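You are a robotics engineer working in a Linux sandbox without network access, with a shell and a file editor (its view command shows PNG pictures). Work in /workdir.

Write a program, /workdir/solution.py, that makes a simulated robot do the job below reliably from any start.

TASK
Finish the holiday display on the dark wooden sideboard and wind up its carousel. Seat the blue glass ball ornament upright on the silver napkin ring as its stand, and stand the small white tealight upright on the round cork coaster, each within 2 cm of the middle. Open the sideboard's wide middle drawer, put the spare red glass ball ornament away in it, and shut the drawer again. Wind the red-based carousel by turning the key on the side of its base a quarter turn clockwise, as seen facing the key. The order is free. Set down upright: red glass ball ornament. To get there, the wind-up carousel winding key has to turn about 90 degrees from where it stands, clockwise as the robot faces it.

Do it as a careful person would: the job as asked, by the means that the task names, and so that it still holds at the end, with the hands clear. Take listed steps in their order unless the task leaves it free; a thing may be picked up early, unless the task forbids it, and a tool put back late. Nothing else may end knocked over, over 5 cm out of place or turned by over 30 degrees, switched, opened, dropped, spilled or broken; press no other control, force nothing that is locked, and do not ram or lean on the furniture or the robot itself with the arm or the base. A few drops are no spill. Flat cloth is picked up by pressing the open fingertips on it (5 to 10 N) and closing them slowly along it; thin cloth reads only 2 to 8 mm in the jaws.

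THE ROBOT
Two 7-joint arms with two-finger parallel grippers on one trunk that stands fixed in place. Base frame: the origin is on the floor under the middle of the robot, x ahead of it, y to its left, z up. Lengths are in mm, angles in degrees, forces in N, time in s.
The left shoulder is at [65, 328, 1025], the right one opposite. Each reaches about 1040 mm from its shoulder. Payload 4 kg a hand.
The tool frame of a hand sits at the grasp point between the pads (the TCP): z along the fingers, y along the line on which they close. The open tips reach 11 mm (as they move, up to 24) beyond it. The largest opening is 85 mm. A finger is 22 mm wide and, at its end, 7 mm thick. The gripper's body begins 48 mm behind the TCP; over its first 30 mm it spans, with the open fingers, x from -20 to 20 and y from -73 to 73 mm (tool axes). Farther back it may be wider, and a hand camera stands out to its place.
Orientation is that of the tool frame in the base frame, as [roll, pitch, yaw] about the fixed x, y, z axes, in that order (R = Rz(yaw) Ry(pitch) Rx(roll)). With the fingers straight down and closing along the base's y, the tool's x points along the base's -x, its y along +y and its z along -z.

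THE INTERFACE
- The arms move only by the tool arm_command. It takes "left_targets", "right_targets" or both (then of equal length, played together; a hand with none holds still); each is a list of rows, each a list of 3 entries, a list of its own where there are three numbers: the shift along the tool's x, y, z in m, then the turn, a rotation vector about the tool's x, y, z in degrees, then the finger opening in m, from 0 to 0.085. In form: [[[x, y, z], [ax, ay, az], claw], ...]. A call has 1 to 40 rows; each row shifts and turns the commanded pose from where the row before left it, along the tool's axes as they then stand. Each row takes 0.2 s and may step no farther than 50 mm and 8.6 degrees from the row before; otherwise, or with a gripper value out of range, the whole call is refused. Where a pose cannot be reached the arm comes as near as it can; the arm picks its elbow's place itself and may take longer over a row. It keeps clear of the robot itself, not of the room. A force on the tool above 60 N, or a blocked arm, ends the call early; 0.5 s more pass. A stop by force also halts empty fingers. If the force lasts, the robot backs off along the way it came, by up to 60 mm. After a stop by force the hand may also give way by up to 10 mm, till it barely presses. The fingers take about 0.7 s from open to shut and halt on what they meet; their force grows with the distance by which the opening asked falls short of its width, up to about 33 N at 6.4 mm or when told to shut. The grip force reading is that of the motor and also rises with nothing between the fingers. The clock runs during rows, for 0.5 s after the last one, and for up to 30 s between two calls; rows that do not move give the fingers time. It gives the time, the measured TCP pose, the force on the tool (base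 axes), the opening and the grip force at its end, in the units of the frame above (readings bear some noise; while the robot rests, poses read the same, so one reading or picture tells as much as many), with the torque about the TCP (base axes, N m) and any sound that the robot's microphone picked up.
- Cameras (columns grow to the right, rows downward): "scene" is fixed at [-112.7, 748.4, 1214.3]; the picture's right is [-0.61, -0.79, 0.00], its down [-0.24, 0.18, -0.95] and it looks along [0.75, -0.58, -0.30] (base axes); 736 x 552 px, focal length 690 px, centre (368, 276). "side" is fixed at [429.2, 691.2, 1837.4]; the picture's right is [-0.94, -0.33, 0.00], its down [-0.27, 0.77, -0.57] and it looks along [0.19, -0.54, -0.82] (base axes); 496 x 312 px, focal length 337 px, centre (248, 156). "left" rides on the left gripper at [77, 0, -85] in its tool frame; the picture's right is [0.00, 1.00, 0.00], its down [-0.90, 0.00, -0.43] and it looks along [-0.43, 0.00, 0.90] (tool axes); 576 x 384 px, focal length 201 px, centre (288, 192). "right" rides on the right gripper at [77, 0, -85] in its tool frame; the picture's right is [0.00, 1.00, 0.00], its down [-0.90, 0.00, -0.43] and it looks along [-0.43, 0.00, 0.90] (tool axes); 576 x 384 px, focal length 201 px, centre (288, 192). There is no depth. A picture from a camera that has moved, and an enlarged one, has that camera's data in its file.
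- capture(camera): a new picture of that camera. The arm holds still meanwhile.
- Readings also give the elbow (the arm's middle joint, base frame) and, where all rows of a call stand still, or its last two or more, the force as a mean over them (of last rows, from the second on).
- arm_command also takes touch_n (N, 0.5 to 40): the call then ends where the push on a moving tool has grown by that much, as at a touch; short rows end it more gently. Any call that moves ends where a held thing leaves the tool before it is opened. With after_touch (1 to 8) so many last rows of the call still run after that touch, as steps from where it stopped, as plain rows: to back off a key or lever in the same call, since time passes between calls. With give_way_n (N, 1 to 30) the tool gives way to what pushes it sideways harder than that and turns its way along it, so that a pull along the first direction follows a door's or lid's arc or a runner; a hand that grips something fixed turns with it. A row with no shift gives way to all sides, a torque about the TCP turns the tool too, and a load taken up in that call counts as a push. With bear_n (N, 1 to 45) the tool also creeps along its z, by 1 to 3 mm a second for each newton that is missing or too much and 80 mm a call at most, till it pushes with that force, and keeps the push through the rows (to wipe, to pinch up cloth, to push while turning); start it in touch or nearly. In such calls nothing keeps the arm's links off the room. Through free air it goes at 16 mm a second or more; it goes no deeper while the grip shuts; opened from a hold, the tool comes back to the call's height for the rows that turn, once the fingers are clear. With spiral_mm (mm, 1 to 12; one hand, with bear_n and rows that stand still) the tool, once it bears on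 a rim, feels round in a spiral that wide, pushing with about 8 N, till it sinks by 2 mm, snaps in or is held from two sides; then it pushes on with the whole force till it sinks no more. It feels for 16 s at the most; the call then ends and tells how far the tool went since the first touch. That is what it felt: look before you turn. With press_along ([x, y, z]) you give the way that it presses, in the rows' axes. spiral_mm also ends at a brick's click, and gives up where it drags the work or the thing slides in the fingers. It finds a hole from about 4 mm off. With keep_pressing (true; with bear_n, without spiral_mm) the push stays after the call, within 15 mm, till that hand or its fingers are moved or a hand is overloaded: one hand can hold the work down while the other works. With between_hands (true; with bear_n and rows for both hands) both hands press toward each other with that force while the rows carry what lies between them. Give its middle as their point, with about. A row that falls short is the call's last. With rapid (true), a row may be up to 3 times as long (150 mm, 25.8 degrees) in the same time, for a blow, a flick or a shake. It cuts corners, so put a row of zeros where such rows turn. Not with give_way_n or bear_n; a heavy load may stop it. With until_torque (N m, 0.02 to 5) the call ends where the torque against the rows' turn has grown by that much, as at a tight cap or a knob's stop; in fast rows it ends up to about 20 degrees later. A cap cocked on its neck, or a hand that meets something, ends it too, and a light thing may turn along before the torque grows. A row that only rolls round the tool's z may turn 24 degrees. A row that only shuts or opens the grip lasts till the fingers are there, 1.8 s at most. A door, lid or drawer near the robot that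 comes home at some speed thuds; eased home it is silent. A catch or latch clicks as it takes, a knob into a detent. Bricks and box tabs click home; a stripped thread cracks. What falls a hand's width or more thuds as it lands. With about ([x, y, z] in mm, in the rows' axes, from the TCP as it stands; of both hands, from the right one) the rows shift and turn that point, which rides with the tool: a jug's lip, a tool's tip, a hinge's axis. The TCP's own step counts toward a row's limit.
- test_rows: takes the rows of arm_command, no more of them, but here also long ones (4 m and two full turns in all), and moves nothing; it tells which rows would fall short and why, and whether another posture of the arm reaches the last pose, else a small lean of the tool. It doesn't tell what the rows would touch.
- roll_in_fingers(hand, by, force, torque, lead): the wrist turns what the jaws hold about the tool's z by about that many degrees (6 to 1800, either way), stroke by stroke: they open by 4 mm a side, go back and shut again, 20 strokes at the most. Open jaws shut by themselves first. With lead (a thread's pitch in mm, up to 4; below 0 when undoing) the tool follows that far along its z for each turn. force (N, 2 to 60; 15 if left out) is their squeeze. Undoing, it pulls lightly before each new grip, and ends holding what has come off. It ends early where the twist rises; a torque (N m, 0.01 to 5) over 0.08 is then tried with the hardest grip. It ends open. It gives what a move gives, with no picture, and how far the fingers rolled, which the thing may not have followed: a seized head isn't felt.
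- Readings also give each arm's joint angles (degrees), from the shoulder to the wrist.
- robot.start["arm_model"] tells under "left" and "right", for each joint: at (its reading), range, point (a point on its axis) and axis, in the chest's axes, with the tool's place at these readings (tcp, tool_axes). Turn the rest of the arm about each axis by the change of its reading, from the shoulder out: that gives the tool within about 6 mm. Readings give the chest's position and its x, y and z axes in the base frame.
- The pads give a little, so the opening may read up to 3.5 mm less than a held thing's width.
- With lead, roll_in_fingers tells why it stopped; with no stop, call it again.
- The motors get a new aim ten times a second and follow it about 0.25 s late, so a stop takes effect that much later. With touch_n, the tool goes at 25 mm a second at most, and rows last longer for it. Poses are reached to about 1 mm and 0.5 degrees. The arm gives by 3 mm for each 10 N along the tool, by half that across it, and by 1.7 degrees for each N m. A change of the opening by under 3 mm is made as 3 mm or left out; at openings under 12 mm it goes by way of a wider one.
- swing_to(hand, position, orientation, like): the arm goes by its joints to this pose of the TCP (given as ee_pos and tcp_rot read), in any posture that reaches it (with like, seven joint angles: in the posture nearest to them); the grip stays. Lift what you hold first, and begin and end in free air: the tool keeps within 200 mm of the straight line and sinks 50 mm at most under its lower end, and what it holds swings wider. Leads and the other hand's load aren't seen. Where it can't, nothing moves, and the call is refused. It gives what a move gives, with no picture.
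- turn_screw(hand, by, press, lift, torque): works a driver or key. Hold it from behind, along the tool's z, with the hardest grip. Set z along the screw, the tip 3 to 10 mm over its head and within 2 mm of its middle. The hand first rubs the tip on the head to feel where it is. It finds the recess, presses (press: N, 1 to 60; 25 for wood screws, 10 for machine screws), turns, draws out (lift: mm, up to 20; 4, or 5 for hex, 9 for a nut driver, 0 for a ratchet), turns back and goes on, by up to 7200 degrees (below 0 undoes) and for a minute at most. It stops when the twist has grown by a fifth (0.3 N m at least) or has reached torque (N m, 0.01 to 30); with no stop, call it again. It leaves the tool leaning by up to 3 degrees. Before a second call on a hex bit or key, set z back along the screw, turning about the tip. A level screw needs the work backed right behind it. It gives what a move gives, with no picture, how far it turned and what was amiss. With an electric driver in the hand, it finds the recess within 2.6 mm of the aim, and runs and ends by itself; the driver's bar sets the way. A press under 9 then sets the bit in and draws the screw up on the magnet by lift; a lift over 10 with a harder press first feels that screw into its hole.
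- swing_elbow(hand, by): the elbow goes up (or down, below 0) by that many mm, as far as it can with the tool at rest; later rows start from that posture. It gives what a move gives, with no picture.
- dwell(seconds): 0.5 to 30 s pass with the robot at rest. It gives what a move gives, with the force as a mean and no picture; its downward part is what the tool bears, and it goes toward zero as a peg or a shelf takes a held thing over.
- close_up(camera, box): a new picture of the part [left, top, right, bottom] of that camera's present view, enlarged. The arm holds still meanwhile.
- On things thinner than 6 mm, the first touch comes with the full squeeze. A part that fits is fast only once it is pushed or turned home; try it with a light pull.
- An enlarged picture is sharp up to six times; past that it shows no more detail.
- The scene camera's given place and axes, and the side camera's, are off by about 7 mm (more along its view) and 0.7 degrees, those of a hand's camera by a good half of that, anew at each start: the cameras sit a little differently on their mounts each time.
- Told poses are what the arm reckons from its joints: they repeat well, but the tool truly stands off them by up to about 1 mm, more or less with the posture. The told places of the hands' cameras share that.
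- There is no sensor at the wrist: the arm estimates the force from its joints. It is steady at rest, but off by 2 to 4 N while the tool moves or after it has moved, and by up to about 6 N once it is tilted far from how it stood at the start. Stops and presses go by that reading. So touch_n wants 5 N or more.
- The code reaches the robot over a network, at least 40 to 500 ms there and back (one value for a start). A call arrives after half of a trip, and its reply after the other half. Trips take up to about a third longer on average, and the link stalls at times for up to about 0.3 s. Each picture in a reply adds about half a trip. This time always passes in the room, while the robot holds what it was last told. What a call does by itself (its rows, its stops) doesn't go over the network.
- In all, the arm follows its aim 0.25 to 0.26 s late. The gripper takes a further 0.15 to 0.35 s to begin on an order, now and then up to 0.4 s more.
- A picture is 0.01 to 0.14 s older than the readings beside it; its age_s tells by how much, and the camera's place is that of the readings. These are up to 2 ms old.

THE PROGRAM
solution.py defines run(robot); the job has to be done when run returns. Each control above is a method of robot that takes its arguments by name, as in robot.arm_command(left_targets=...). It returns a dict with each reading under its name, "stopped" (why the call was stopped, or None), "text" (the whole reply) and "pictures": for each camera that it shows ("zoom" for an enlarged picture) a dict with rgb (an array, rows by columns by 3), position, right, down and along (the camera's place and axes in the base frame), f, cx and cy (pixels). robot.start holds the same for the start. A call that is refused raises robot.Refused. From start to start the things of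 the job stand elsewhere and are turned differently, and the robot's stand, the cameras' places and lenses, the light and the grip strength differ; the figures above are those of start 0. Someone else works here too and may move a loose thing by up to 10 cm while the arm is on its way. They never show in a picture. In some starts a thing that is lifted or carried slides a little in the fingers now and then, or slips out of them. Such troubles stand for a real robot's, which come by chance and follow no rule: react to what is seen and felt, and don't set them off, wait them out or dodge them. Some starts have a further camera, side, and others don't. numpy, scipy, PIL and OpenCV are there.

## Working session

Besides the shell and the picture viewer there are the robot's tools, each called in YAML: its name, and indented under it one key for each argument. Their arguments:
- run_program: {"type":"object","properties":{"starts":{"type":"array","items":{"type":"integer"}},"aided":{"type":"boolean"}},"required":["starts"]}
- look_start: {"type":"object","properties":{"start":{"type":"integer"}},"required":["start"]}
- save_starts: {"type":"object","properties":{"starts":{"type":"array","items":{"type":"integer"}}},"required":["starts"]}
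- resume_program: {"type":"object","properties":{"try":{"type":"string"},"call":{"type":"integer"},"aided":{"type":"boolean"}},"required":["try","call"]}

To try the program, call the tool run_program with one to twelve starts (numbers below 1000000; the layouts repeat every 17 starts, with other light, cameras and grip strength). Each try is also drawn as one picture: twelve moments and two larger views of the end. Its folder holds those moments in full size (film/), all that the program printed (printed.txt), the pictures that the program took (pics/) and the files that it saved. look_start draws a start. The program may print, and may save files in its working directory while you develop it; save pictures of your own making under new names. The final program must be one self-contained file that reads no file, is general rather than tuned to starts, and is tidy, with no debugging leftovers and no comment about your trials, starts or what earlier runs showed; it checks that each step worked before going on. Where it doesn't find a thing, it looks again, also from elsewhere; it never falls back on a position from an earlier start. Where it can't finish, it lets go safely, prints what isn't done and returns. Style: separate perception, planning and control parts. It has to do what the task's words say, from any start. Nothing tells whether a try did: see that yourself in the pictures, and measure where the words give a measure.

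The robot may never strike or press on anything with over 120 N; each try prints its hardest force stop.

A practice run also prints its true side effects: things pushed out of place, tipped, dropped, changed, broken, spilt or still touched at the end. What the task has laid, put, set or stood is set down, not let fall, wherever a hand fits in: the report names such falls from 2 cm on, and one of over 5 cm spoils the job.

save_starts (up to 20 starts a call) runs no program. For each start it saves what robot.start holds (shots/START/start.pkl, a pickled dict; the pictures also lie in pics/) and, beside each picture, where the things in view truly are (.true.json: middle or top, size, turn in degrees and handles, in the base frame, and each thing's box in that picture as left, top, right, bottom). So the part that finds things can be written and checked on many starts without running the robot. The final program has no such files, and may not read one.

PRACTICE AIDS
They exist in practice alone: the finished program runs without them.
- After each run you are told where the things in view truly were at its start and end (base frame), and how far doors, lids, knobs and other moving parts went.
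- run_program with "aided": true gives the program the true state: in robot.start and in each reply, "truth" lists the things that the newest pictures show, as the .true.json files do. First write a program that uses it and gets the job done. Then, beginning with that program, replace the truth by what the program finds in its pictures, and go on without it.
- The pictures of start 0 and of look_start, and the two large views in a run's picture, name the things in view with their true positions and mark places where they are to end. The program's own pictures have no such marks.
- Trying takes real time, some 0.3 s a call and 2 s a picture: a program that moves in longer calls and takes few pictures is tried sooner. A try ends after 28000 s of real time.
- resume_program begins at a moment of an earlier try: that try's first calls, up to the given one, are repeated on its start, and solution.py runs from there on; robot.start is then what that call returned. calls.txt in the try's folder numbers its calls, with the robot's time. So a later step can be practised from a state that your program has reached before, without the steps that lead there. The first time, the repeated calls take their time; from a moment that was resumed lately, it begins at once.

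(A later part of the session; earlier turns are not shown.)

```bash
cd /workdir && ls src dev && cat src/00_head.py src/10_view.py src/12_fit.py
```

```text
dev:
build.sh
ed.py
iktest.py
ld.py
m.py
shim.py
show.py
t_ball.py
t_board.py
t_cal.py
t_cal2.py
t_crank.py
t_crank2.py
t_crank3.py
t_dbg.py
t_det.py
t_key.py
t_lay.py
t_parts.py
t_plan.py
t_right.py
x1.py
x2.py
x3.py
x4.py
x_tilt.py
xlib.py

src:
00_head.py
10_view.py
12_fit.py
14_things.py
16_parts.py
20_model.py
24_plan.py
30_control.py
40_job.py
"""Finish the holiday display on the sideboard and wind up its carousel.

The parts below are: what is known of the things, perception, planning, control and the job.
Lengths are in mm, angles in degrees, and places in the base frame unless they are said to be
local. The local frame is the sideboard's: its origin is on the floor under the middle of the
top's front edge, x goes into the sideboard, y to the left and z up.
"""
import contextlib
import functools
import itertools
from dataclasses import dataclass, field, replace

import cv2
import numpy as np
from scipy import ndimage, optimize
from scipy.spatial import KDTree
from scipy.spatial.distance import cdist
from scipy.spatial.transform import Rotation

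# ======================================================================================
# Shapes and sizes
# ======================================================================================

UP = np.array([0.0, 0.0, 1.0])

TOP = 860.0                          # height of the sideboard's top
HALF_LENGTH, FREE_DEPTH = 650.0, 395.0
FRONT = 15.0                         # the drawer fronts stand this far behind the top's edge
PLATES = np.array([[21.5, y, z] for y, z in
                   [(0, 763), (436, 763), (-436, 763), (436, 601), (-436, 601)]])
PLATE_HALF = ((0, 27.6), (14.5, 13.6), (32, 17.6), (43.1, -0.8), (32, -17.1), (14.5, -13.6), (0, -26.6))
PULL = np.array([0.0, 0.0, 754.0])   # middle of the bar of the shut drawer's pull
DRAWER_FLOOR, DRAWER_RIM = 723.0, 830.0
DRAWER_HALF_WIDTH, DRAWER_WALL = 240.0, 22.0

CAROUSEL_RADIUS, CAROUSEL_HEIGHT = 72.0, 225.0
TRIMS = ((70.5, 45.5), (71.5, 10.0))     # radius and height of the gold rings round its base
KEY_LEVEL, KEY_ARM = 32.0, 16.0
HUB = ((70.0, 8.6), (80.0, 8.6))         # profiles: distance from the carousel's axis, radius
KNOB = ((86.0, 6.5), (100.3, 11.9), (120.4, 12.7), (127.6, 8.0))
CRANK = ((11, 5), (-5.5, 5), (-5.5, -5), (7, -5))        # the part of its face that the knob leaves bare
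CAP_DISTANCE, BAND_RADIUS = 33.0, 30.0   # from the middle of an ornament to its brass cap and white band


@dataclass(frozen=True)
class Kind:
    """A loose thing. Its place is that of the middle of its rims, `level` above its foot."""
    name: str
    radius: float
    height: float
    level: float
    rims: tuple
    colour: str
    ball: bool = False


RED = Kind("red ornament", 30.0, 68.0, 29.5, (29.0,), "red", ball=True)
BLUE = Kind("blue ornament", 30.0, 68.0, 29.5, (29.0,), "blue", ball=True)
TEALIGHT = Kind("tealight", 19.0, 17.0, 15.0, (18.8,), "white")
RING = Kind("napkin ring", 24.0, 28.0, 28.0, (18.5, 22.3), "grey")
COASTER = Kind("coaster", 50.0, 6.0, 6.0, (49.6,), "cork")
KINDS = (RED, BLUE, COASTER, RING, TEALIGHT)
RESTING_TILTS = np.array([0, 37, 73, 111, 135])      # an ornament lies still at these
SEAT = {RING: 22.0, COASTER: 6.0}        # height of a thing's foot on each stand


class Failed(Exception):
    """A step did not work out; the message says what was seen or felt."""


def unit(v):
    v = np.asarray(v, float)
    return v / np.linalg.norm(v, axis=-1, keepdims=True)


def turn(axis, degrees):
    return cv2.Rodrigues(np.asarray(axis, float) * np.radians(degrees))[0]


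def heading(yaw):
    return turn(UP, yaw)[:, 0]


def angle_between(a, b):
    return np.degrees(np.arccos(np.clip(np.sum(unit(a) * unit(b), axis=-1), -1, 1)))


def flat_distance(a, b):
    return np.linalg.norm((np.asarray(a) - np.asarray(b))[..., :2], axis=-1)


def at_height(point, z):
    return np.array([point[0], point[1], z], float)


def span(reach, step):
    n = int(round(reach / step))
    return np.arange(-n, n + 1) * step


def lattice(*axes):
    return np.stack(np.meshgrid(*axes, indexing="ij"), axis=-1).astype(float)


@dataclass
class Sideboard:
    origin: np.ndarray
    yaw: float

    @property
    def axes(self):
        return turn(UP, self.yaw)

    def base(self, local):
        return np.asarray(local, float) @ self.axes.T + self.origin

    def local(self, base):
        return (np.asarray(base, float) - self.origin) @ self.axes


@dataclass
class Key:
    """The carousel's key, a small crank. One faces it along `yaw`; its arm stands at `angle`,
    clockwise from three o'clock."""
    carousel: np.ndarray
    yaw: float
    angle: float

    def point(self, out, right=0.0, up=0.0):
        return self.carousel + turn(UP, self.yaw) @ [-out, -right, KEY_LEVEL + up]

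    def on_arm(self, out, along, across=0.0):
        return self.point(out, *(turn(UP, -self.angle) @ [along, across, 0])[:2])


@dataclass
class Scene:
    """What has been seen so far."""
    board: Sideboard
    places: dict = field(default_factory=dict)
    axes: dict = field(default_factory=dict)
    carousel: np.ndarray = None
    clutter: np.ndarray = None
    opening: float = 0.0

    def sort_out_clutter(self):
        """Take all that has been recognised out of the clutter."""
        known = [(place, kind.radius) for kind, place in self.places.items()]
        if self.carousel is not None:
            known += [(self.carousel, CAROUSEL_RADIUS), (Key(self.carousel, self.board.yaw, 0).point(100), 40)]
        for place, radius in known if self.clutter is not None else ():
            self.clutter = self.clutter[flat_distance(self.clutter, place) > radius + 14]

    def seat(self, kind, stand):
        """The place of a thing that sits in the middle of a stand."""
        return at_height(self.places[stand], TOP + SEAT[stand] + kind.level)

    def ground(self, point):
        return TOP if self.board.local(point)[0] > 0 else DRAWER_FLOOR

    def resting_place(self, kind, point):
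        """The place of a thing that has come to rest over a point."""
        raised = (kind not in SEAT and COASTER in self.places
                  and flat_distance(point, self.places[COASTER]) < COASTER.radius)
        return at_height(point, self.ground(point) + raised * SEAT[COASTER] + kind.level)

    def stands_at(self, kind, place, off_middle=10.0, off_upright=12.0):
        return (np.linalg.norm(self.places[kind] - place) < off_middle
                and angle_between(self.axes[kind], UP) < off_upright)


@dataclass
class Pose:
    """Place p and axes R (as columns) of a hand's tool frame."""
    p: np.ndarray
    R: np.ndarray

    def apply(self, points):
        return np.asarray(points, float) @ self.R.T + self.p

    def inverse(self, points):
        return (np.asarray(points, float) - self.p) @ self.R

    def shifted(self, by):
        return Pose(self.p + by, self.R)

    def backed(self, by):
        return self.shifted(-by * self.R[:, 2])

    def at_height(self, z):
        return Pose(at_height(self.p, z), self.R)

    def rotation_to(self, other):
        return Rotation.from_matrix(self.R.T @ other.R).as_rotvec(degrees=True)

    def steps_to(self, other, shift, angle):
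        """Evenly spaced poses on the straight way to another, that one included."""
        rotation = self.rotation_to(other)
        count = int(np.ceil(max(np.linalg.norm(other.p - self.p) / shift,
                                np.linalg.norm(rotation) / angle, 1e-9)))
        return [Pose(self.p + share * (other.p - self.p), self.R @ turn(rotation, share))
                for share in np.arange(1, count + 1) / count]


# ======================================================================================
# Perception
# ======================================================================================

class View:
    """A picture together with the camera that took it."""

    def __init__(self, picture):
        self.rgb = np.ascontiguousarray(picture["rgb"])
        self.position = np.array(picture["position"], float)
        self.axes = np.column_stack([unit(picture[k]) for k in ("right", "down", "along")])
        self.f = float(picture["f"])
        self.centre = np.array([picture["cx"], picture["cy"]], float)
        self.hidden = np.zeros(self.rgb.shape[:2], np.float32)
        self._edges = {}

    def project(self, points):
        d = (np.asarray(points, float) - self.position) @ self.axes
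        return self.centre + self.f * d[..., :2] / np.maximum(d[..., 2:], 1e-3)

    def rays(self, pixels):
        d = (np.asarray(pixels, float) - self.centre) / self.f
        return unit(d @ self.axes[:, :2].T + self.axes[:, 2])

    def on_level(self, pixels, z):
        d = self.rays(pixels)
        return self.position + d * (z - self.position[2]) / d[..., 2:]

    def read(self, image, points):
        return sample(image, self.project(points))

    def hide_behind(self, spheres):
        for *centre, radius in spheres:
            if (centre - self.position) @ self.axes[:, 2] > radius + 15:
                middle = tuple(int(x) for x in self.project(centre))
                cv2.circle(self.hidden, middle, int(1.1 * radius * self.scale(centre)), 1, -1)

    def sees(self, points):
        return self.read(1 - self.hidden, points) > 0.99

    def scale(self, point):
        """Pixels per mm at a point."""
        return self.f / max((point - self.position) @ self.axes[:, 2], 1.0)

    def edges(self, blur):
        """Edge strength from 0 to 1, as a vector at twice the angle of the edge."""
        blur = round(float(blur), 1)
        if blur not in self._edges:
            image = np.log(cv2.GaussianBlur(self.rgb.astype(np.float32), (0, 0), blur) + 25)
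            dx, dy = (cv2.Sobel(image, cv2.CV_32F, k, 1 - k, scale=blur / 8) for k in (1, 0))
            xx, yy, xy = (dx * dx).mean(2), (dy * dy).mean(2), (dx * dy).mean(2)
            size = np.sqrt(xx + yy) + 1e-9
            weight = (1 - self.hidden) / (size * (size + 0.025))
            self._edges[blur] = np.dstack([yy - xx, -2 * xy]) * weight[..., None]
        return self._edges[blur]

    def agreement(self, pixels, directions, blur):
        """How well the picture shows an edge of the given direction at each pixel place."""
        edge = sample(self.edges(blur), pixels)
        x, y = directions[..., 0], directions[..., 1]
        return (edge[..., 0] * (x * x - y * y) + edge[..., 1] * 2 * x * y) / (x * x + y * y + 1e-12)

    def trace(self, outline):
        """Pixel places and directions of an outline's short strokes."""
        ends = self.project(outline)
        return ends[..., 0, :], ends[..., 1, :] - ends[..., 0, :]

    def match(self, outline, blur):
        return self.agreement(*self.trace(outline), blur).mean(axis=-1)

    def colour(self, name):
        """How well each pixel fits a named colour, from 0 to 1."""
        hue, reach, (pale, rich), (dark, bright) = COLOURS[name]
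        image = cv2.GaussianBlur(self.rgb.astype(np.float32) / 255, (0, 0), 0.7)
        h, s, v = cv2.split(cv2.cvtColor(image, cv2.COLOR_RGB2HSV))
        off = np.abs((h - hue + 180) % 360 - 180)
        return ramp(off, reach + 4, reach - 2) * ramp(s, pale, rich) * ramp(v, dark, bright)


# hue, its reach, and the ranges over which saturation and brightness come to count
COLOURS = {
    "brass": (50, 12, (0.22, 0.40), (0.15, 0.30)),
    "gilt": (55, 22, (0.15, 0.30), (0.20, 0.35)),
    "wine": (345, 28, (0.20, 0.35), (0.10, 0.18)),
    "wood": (28, 16, (0.12, 0.25), (0.05, 0.10)),
    "red": (357, 14, (0.50, 0.65), (0.10, 0.20)),
    "blue": (213, 16, (0.55, 0.70), (0.08, 0.16)),
    "cork": (32, 12, (0.15, 0.28), (0.35, 0.50)),
    "white": (0, 190, (0.42, 0.32), (0.35, 0.50)),
    "grey": (0, 190, (0.55, 0.42), (0.00, 0.01)),
}


def ramp(x, zero, one):
    return np.clip((x - zero) / (one - zero), 0, 1)


def sample(image, pixels):
    """Values of an image at any array of pixel places; zero outside of it."""
    flat = np.clip(pixels.reshape(-1, 2) - 0.5, -9, 9999).astype(np.float32)
    count = len(flat)
    flat = np.pad(flat, ((0, -count % 1024), (0, 0))).reshape(-1, 1024, 2)
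    values = cv2.remap(image, flat, None, cv2.INTER_LINEAR)
    return values.reshape((-1,) + image.shape[2:])[:count].reshape(pixels.shape[:-1] + image.shape[2:])


def find_sideboard(views):
    """Rough pose of the sideboard, from its five brass plates on dark wood, and its score."""
    cell, reach = 8.0, 2000.0
    floor = lattice(span(reach, cell), span(reach, cell), [0.0])[:, :, 0]
    brass = [cv2.GaussianBlur(cv2.dilate(v.colour("brass"), np.ones((5, 5))), (0, 0), v.f / 110)
             for v in views]
    levels = {z: sum(np.sqrt(v.read(b, floor + z * UP)) for v, b in zip(views, brass))
              for z in set(PLATES[:, 2])}

    def brass_at(origins, offset):
        cells = (origins + offset)[..., 1::-1] / cell + reach / cell + 0.5
        return sample(levels[round(offset[2])], cells)

    origins = lattice(np.arange(200, 1200, cell), span(1000, cell), [0.0]).reshape(-1, 3)
    best = (0.0, None)
    for yaw in span(80, 1.0):
        axes = turn(UP, yaw)
        score = 0
        for plate in PLATES @ axes.T:
            beside = [brass_at(origins, plate + side * axes[:, 1]) for side in (-110, 110)]
            score = score + np.maximum(brass_at(origins, plate) - np.maximum(*beside), 0)
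        k = np.argmax(score * (origins @ axes[:, 0] > 350))
        if score[k] > best[0]:
            best = (score[k], Sideboard(origins[k], yaw))
    return best[1], best[0] / len(PLATES)


# An outline is an array of short strokes, each a pair of points.

def strokes(points, directions):
    return np.stack([points, points + 0.1 * unit(directions)], axis=-2)


def line(a, b, count):
    return strokes(a + (np.arange(count)[:, None] + 0.5) / count * (b - a), b - a)


def polyline(corners, spacing):
    return np.concatenate([line(a, b, max(2, int(np.linalg.norm(b - a) / spacing)))
                           for a, b in itertools.pairwise(np.asarray(corners, float))])


def circle(radius, normal=UP, count=36):
    normal = unit(normal)
    first = unit(np.cross(normal, UP if abs(normal[2]) < 0.1 else [0.0, 1.0, 0.0]))
    angles = np.linspace(0, 2 * np.pi, count, endpoint=False)[:, None]
    spokes = np.cos(angles) * first + np.sin(angles) * np.cross(normal, first)
    return strokes(radius * spokes, np.cross(normal, spokes))


def turned_outline(eye, origin, axis, profile):
    """The two sides of a turned part, as seen from a point."""
    parts = []
    for (a, first), (b, second) in itertools.pairwise(profile):
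        along = (eye - origin) @ axis
        aside = eye - origin - along * axis
        cosine = np.clip((first + (second - first) * (along - a) / (b - a)) / np.linalg.norm(aside), -1, 1)
        for sine in np.sqrt(1 - cosine ** 2) * np.array([1, -1]):
            spoke = cosine * unit(aside) + sine * np.cross(axis, unit(aside))
            parts.append(line(origin + a * axis + first * spoke, origin + b * axis + second * spoke, 8))
    return np.concatenate(parts)


def match_at(view, outline, places, step):
    """How well an outline matches at each of many places that lie a step apart."""
    flat = places.reshape(-1, 3)
    blur = np.clip(0.45 * step * view.scale(flat.mean(axis=0)), 1.0, 4.0)
    scores = [view.match(outline + part[:, None, None], blur)
              for part in np.array_split(flat, 1 + len(flat) // 2000)]
    return np.concatenate(scores).reshape(places.shape[:-1])


def snap(views, model, start, spread, reaches=(4.0, 2.5, 1.5)):
    """Fit the parameters of model(parameters) -> outline to the nearest edges in the pictures.

    Each parameter is expected within about `spread` of its start. Gives them and the match.
    """
    start = np.asarray(start, float)
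    found = start
    for reach in reaches:
        pulls = []
        for view in views:
            pixels, directions = view.trace(model(found))
            normals = unit(directions[:, ::-1] * [1, -1] + 1e-12)
            probes = pixels[:, None] + span(reach, 0.1)[:, None] * normals[:, None]
            fits = view.agreement(probes, directions[:, None], 1.1)
            nearest = probes[np.arange(len(probes)), fits.argmax(axis=1)]
            pulls.append((view, nearest, normals * ramp(fits.max(axis=1), 0.1, 0.6)[:, None]))

        def misfit(parameters):
            points = model(parameters)[:, 0]
            gaps = [np.sum((v.project(points) - aim) * normal, axis=1) for v, aim, normal in pulls]
            return np.concatenate(gaps + [0.4 * (parameters - start) / spread])

        found = optimize.least_squares(misfit, found, loss="soft_l1", f_scale=0.5, max_nfev=15).x
    return found, float(np.mean([view.match(model(found), 1.1) for view in views]))


def pad_outline(gap):
    """Edges of the two open finger pads that a hand's own camera sees, in the tool frame."""
    inner, face, outer = gap / 2 + np.array([0.0, 1.3, 6.5])
    root, nose, tip = -26.3, 8.1, 11.25
    edges = [[(11, face, root), (11, face, tip - 4)], [(11, outer, root), (11, outer, tip - 4)],
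             [(11, face, root), (11, outer, root)], [(11, inner, nose), (11, outer, nose)],
             [(-11, inner, root), (-11, inner, tip - 4)], [(-7, inner, tip), (7, inner, tip)]]
    return np.concatenate([polyline(np.array(edge) * [1, side, 1], 1.0)
                           for edge in edges for side in (1, -1)])


def find_mount_error(view, pose, gap):
    """Shift and turn (tool axes) of a hand's camera from its told place, and the match."""
    pads, eye = pad_outline(gap), pose.inverse(view.position)
    sparse = pose.apply(pads[::4])
    shifts = lattice(*[span(13, 1.0)] * 3).reshape(-1, 3)
    scores = [view.match(sparse - (part @ pose.R.T)[:, None, None], 2.0)
              for part in np.array_split(shifts, 10)]
    rough = shifts[np.argmax(np.concatenate(scores))]
    return snap([view], lambda e: pose.apply((pads - eye - e[:3]) @ turn(e[3:], 1) + eye),
                np.r_[rough, 0, 0, 0], np.r_[5, 5, 5, 0.1, 0.1, 0.1], reaches=(3.0, 2.0, 1.5))
```

```bash
cd /workdir && cat src/14_things.py src/16_parts.py
```

```text
SEARCH_STEP = 2.0


@dataclass
class Sighting:
    place: np.ndarray
    score: float


def rim_outline(kind, toward_eye, count):
    if kind.ball:
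        radius = kind.rims[0]
        return circle(radius / np.sqrt(1 - radius ** 2 / (toward_eye @ toward_eye)), toward_eye, count)
    return np.concatenate([circle(radius, UP, count) for radius in kind.rims])


def looks_like(view, kind, places):
    """How well the colour and shade around each place fit a thing, from 0 to 1."""
    def around(image, shares):
        spots = np.concatenate([circle(share * kind.radius, UP, 10)[:, 0] for share in shares])
        return view.read(image, places[..., None, :] + spots)

    colour = view.colour(kind.colour)
    fit = ramp(around(colour, (0.4, 0.7)).mean(axis=-1), 0.25, 0.65)
    if kind in (RING, TEALIGHT):
        grey = view.rgb.mean(axis=2, dtype=np.float32) + 10
        inside = around(grey, (0.25, 0.55))
        outside = around(grey, (1.3, 1.7))
        if kind is TEALIGHT:
            ratio = np.quantile(inside, 0.2, axis=-1) / (np.quantile(outside, 0.2, axis=-1) + 1)
            return fit * ramp(ratio, 0.95, 1.15)
        ratio = np.quantile(inside, 0.3, axis=-1) / (around(grey, (0.85, 1.5)).max(axis=-1) + 1)
        return fit * ramp(ratio, 0.8, 0.6)
    return fit * ramp(around(colour, (1.5, 1.7)).mean(axis=-1), 1.3, 0.3)


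def sight(view, kind, near, reach):
    """Exact place of a thing's rims within `reach` of a place, at that place's height."""
    step = max(0.6, reach / 10)
    places = near + lattice(span(reach, step), span(reach, step), [0]).reshape(-1, 3)
    scores = match_at(view, rim_outline(kind, view.position - near, 36), places, step)
    rough = places[scores.argmax()]
    outline = rim_outline(kind, view.position - rough, 72)
    found, match = snap([view], lambda xy_size: xy_size[2] * outline + at_height(xy_size, near[2]),
                        [*rough[:2], 1.0], np.array([3.0, 3.0, 0.01]))
    place = at_height(found, near[2])
    return Sighting(place, match / max(view.sees(outline[:, 0] + place).mean(), 0.4))


def search(view, kind, places, step=SEARCH_STEP):
    """The likeliest sightings of a thing among a grid of places."""
    likely = looks_like(view, kind, places[::2, ::2]) * view.sees(places[::2, ::2])
    scores = np.kron(likely, np.ones((2, 2)))[:places.shape[0], :places.shape[1]]
    if kind.ball:
        scores = ndimage.gaussian_filter(scores, 8 / step)
    elif scores.any():
        worth = scores > 0
        scores[worth] *= match_at(view, rim_outline(kind, UP, 24), places[worth], step)
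    peaks = (scores > 0.15) & (scores == ndimage.maximum_filter(scores, int(2 * kind.radius / step)))
    best = places[peaks][np.argsort(-scores[peaks])[:3]]
    found = [sight(view, kind, place, 9.0 if kind.ball else 3.0) for place in best]
    return [Sighting(seen.place, seen.score * looks_like(view, kind, seen.place)) for seen in found]


def find_standing_points(first, second):
    """Points on whatever stands on the top, by matching two pictures taken a little apart."""
    def box(image):
        return cv2.blur(image, (7, 7))

    rows, columns = first.rgb.shape[:2]
    pixels = lattice(np.arange(rows) + 0.5, np.arange(columns) + 0.5)[..., ::-1]
    rays = first.rays(pixels)
    drop = (rays / np.minimum(rays[..., 2:], -0.05)).astype(np.float32)
    one, two = (cv2.GaussianBlur(np.log(v.rgb.mean(axis=2, dtype=np.float32) + 25), (0, 0), 0.7)
                for v in (first, second))
    variance = box(one * one) - box(one) ** 2
    levels = np.arange(TOP - 12, TOP + 200, 4.0)
    likeness = []
    for z in levels:
        seen = second.read(two, first.position + drop * (z - first.position[2]))
        both = box(one * seen) - box(one) * box(seen)
        likeness.append(box(2 * both / (variance + box(seen * seen) - box(seen) ** 2 + 2e-4)))
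    likeness = np.array(likeness)
    best, height = likeness.max(axis=0), levels[likeness.argmax(axis=0)]
    rival = np.where(np.abs(levels[:, None, None] - height) > 20, likeness, -1).max(axis=0)
    points = first.position + drop * (height - first.position[2])[..., None]
    sure = (best > 0.8) & (1 - best < 0.5 * (1 - rival)) & (height > TOP + 18)
    sure &= first.sees(points) & second.sees(points)
    return points[ndimage.binary_erosion(sure, np.ones((5, 5)))]


def find_clutter(board, first, second):
    """Columns of points for all that stands on the top."""
    points = find_standing_points(first, second)
    points = points[np.abs(board.local(points)[:, 0] - FREE_DEPTH / 2) < FREE_DEPTH / 2 - 10]
    tops = np.unique(np.round(points / 8), axis=0) * 8
    columns = (tops[:, None] - np.arange(0, 200, 8)[:, None] * UP).reshape(-1, 3)
    return np.unique(columns[columns[:, 2] >= TOP], axis=0)
def find_axis(view, centre):
    """Direction from the middle of an ornament to its cap, by that cap and the white band round its waist."""
    def standing_out(image, size):
        near = cv2.GaussianBlur(image, (0, 0), size * view.scale(centre))
        return (near - cv2.GaussianBlur(near, (0, 0), 2 * size * view.scale(centre))) * (1 - view.hidden)

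    toward_eye = unit(view.position - centre)
    axes = np.concatenate([circle(np.sin(off), toward_eye, 4 + int(180 * np.sin(off)))[:, 0] + np.cos(off) * toward_eye
                           for off in np.radians(np.arange(1, 180, 2))])
    across = unit(np.cross(axes, toward_eye))[:, None]
    around = np.radians(span(72, 6))[:, None]
    waists = centre + BAND_RADIUS * (np.cos(around) * np.cross(across, axes[:, None]) + np.sin(around) * across)
    white = ramp(standing_out(view.rgb.min(axis=2).astype(np.float32) / 255, 0.7), -0.05, 0.2)
    caps = view.read(standing_out(view.colour("gilt"), 3.5), centre + CAP_DISTANCE * axes) - 0.03
    return axes[np.argmax(view.read(white, waists).mean(axis=1) + 2 * caps * ramp(axes @ toward_eye, -0.4, 0.0))]


def find_pull(view, board, opening, reach):
    """Sighting of the middle of the pull's bar, by the plate behind it."""
    def local_grid(step):
        return lattice(span(reach, step) - opening, span(50, step), [0]).reshape(-1, 3) + PULL

    corners = np.array([(0, y, z) for y, z in PLATE_HALF]) + PLATES[0] - PULL
    plate = np.concatenate([polyline(corners * [1, side, 1], 2.0) for side in (1, -1)]) @ board.axes.T
    inside = 0.7 * plate[::6, 0] + 0.3 * plate[:, 0].mean(axis=0)
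    places = board.base(local_grid(1.5))
    brassy = ramp(view.read(view.colour("gilt"), places[:, None] + inside).mean(axis=1), -0.3, 0.4)
    best = np.argmax(brassy * match_at(view, plate[::2], places, 1.5))
    place, score = snap([view], lambda p: plate + p, places[best], np.array([3.0, 3.0, 0.1]))
    return Sighting(place, score * brassy[best])


def find_bare_floor(view, board, opening):
    """Spots on the open drawer's floor that have room for an ornament."""
    back = np.arange(-60, FRONT + DRAWER_WALL + 55 - opening, -15)
    spots = board.base(lattice(back, span(DRAWER_HALF_WIDTH - 60, 20), [DRAWER_FLOOR]).reshape(-1, 3))
    around = np.concatenate([circle(radius, UP, 16)[:, 0] for radius in (8, 20, 34)])
    bare = view.read(view.colour("wood") * (1 - view.hidden), spots[:, None] + around)
    return spots[(bare > 0.3).mean(axis=1) > 0.97]


def trim_outline(toward_eye):
    rings = np.concatenate([circle(radius, UP, 90) + z * UP for radius, z in TRIMS])
    return rings[unit(rings[:, 0] * [1, 1, 0]) @ unit(toward_eye * [1, 1, 0]) > 0.5]


def sight_carousel(view, places, step):
    """The likeliest of some places for the carousel, by its red base with two gold rings."""
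    toward_eye = unit((view.position - places) * [1, 1, 0])
    wall = np.stack([places + 70 * toward_eye @ turn(UP, angle) + z * UP
                     for angle in span(60, 15) for z in (18, 27, 36)], axis=1)
    colour = ramp(view.read(view.colour("wine"), wall).mean(axis=1), 0.25, 0.6)
    if not colour.any():
        return Sighting(places[0], 0.0)
    places, colour = places[colour > 0], colour[colour > 0]
    trims = trim_outline(view.position - np.average(places, axis=0, weights=colour ** 2))
    scores = colour * match_at(view, trims, places, step)
    return Sighting(places[scores.argmax()], scores.max())


def hub_outline(key, eye):
    out = -heading(key.yaw)
    rims = np.concatenate([circle(radius, out, 40) + distance * out for distance, radius in HUB])
    return np.concatenate([turned_outline(eye, key.point(0), out, HUB), rims[rims[:, 0, 2] > 2] + key.point(0)])


def crank_outline(key, eye):
    out = -heading(key.yaw)
    return np.concatenate([turned_outline(eye, key.on_arm(0, KEY_ARM), out, KNOB),
                           circle(KNOB[-1][1], out, 16) + key.on_arm(KNOB[-1][0], KEY_ARM),
                           polyline([key.on_arm(KNOB[0][0], *corner) for corner in CRANK], 1.2)])


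def fit_key(view, near, reach, angles):
    """The key that fits a picture best, within reach of a guess and at about one of some angles."""
    def model(parameters):
        key = Key(at_height(parameters, TOP), near.yaw, parameters[2])
        hub_sides = turned_outline(view.position, key.point(0), -heading(key.yaw), HUB)
        return np.concatenate([hub_sides, crank_outline(key, view.position)])

    shifts = lattice(span(reach, 1.0), span(reach, 1.0), [0]).reshape(-1, 3)
    hub_top = np.array([near.point(out, right, 7) for out in (73, 77) for right in (-5, 0, 5)])
    brassy = ramp(view.read(view.colour("gilt"), hub_top + shifts[:, None]).mean(axis=1), -0.2, 0.4)
    hubs = brassy * match_at(view, hub_outline(near, view.position), shifts, 1.0)
    likely = np.argsort(-hubs)[:60]
    cranks = np.array([match_at(view, crank_outline(Key(near.carousel, near.yaw, angle), view.position),
                               shifts[likely], 1.0) for angle in angles])
    turned, shifted = np.unravel_index(np.argmax(cranks + hubs[likely]), cranks.shape)
    start = [*(near.carousel + shifts[likely[shifted]])[:2], angles[turned]]
    found, match = snap([view], model, start, np.array([2.0, 2.0, 10.0]))
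    return Key(at_height(found, TOP), near.yaw, found[2]), match
```

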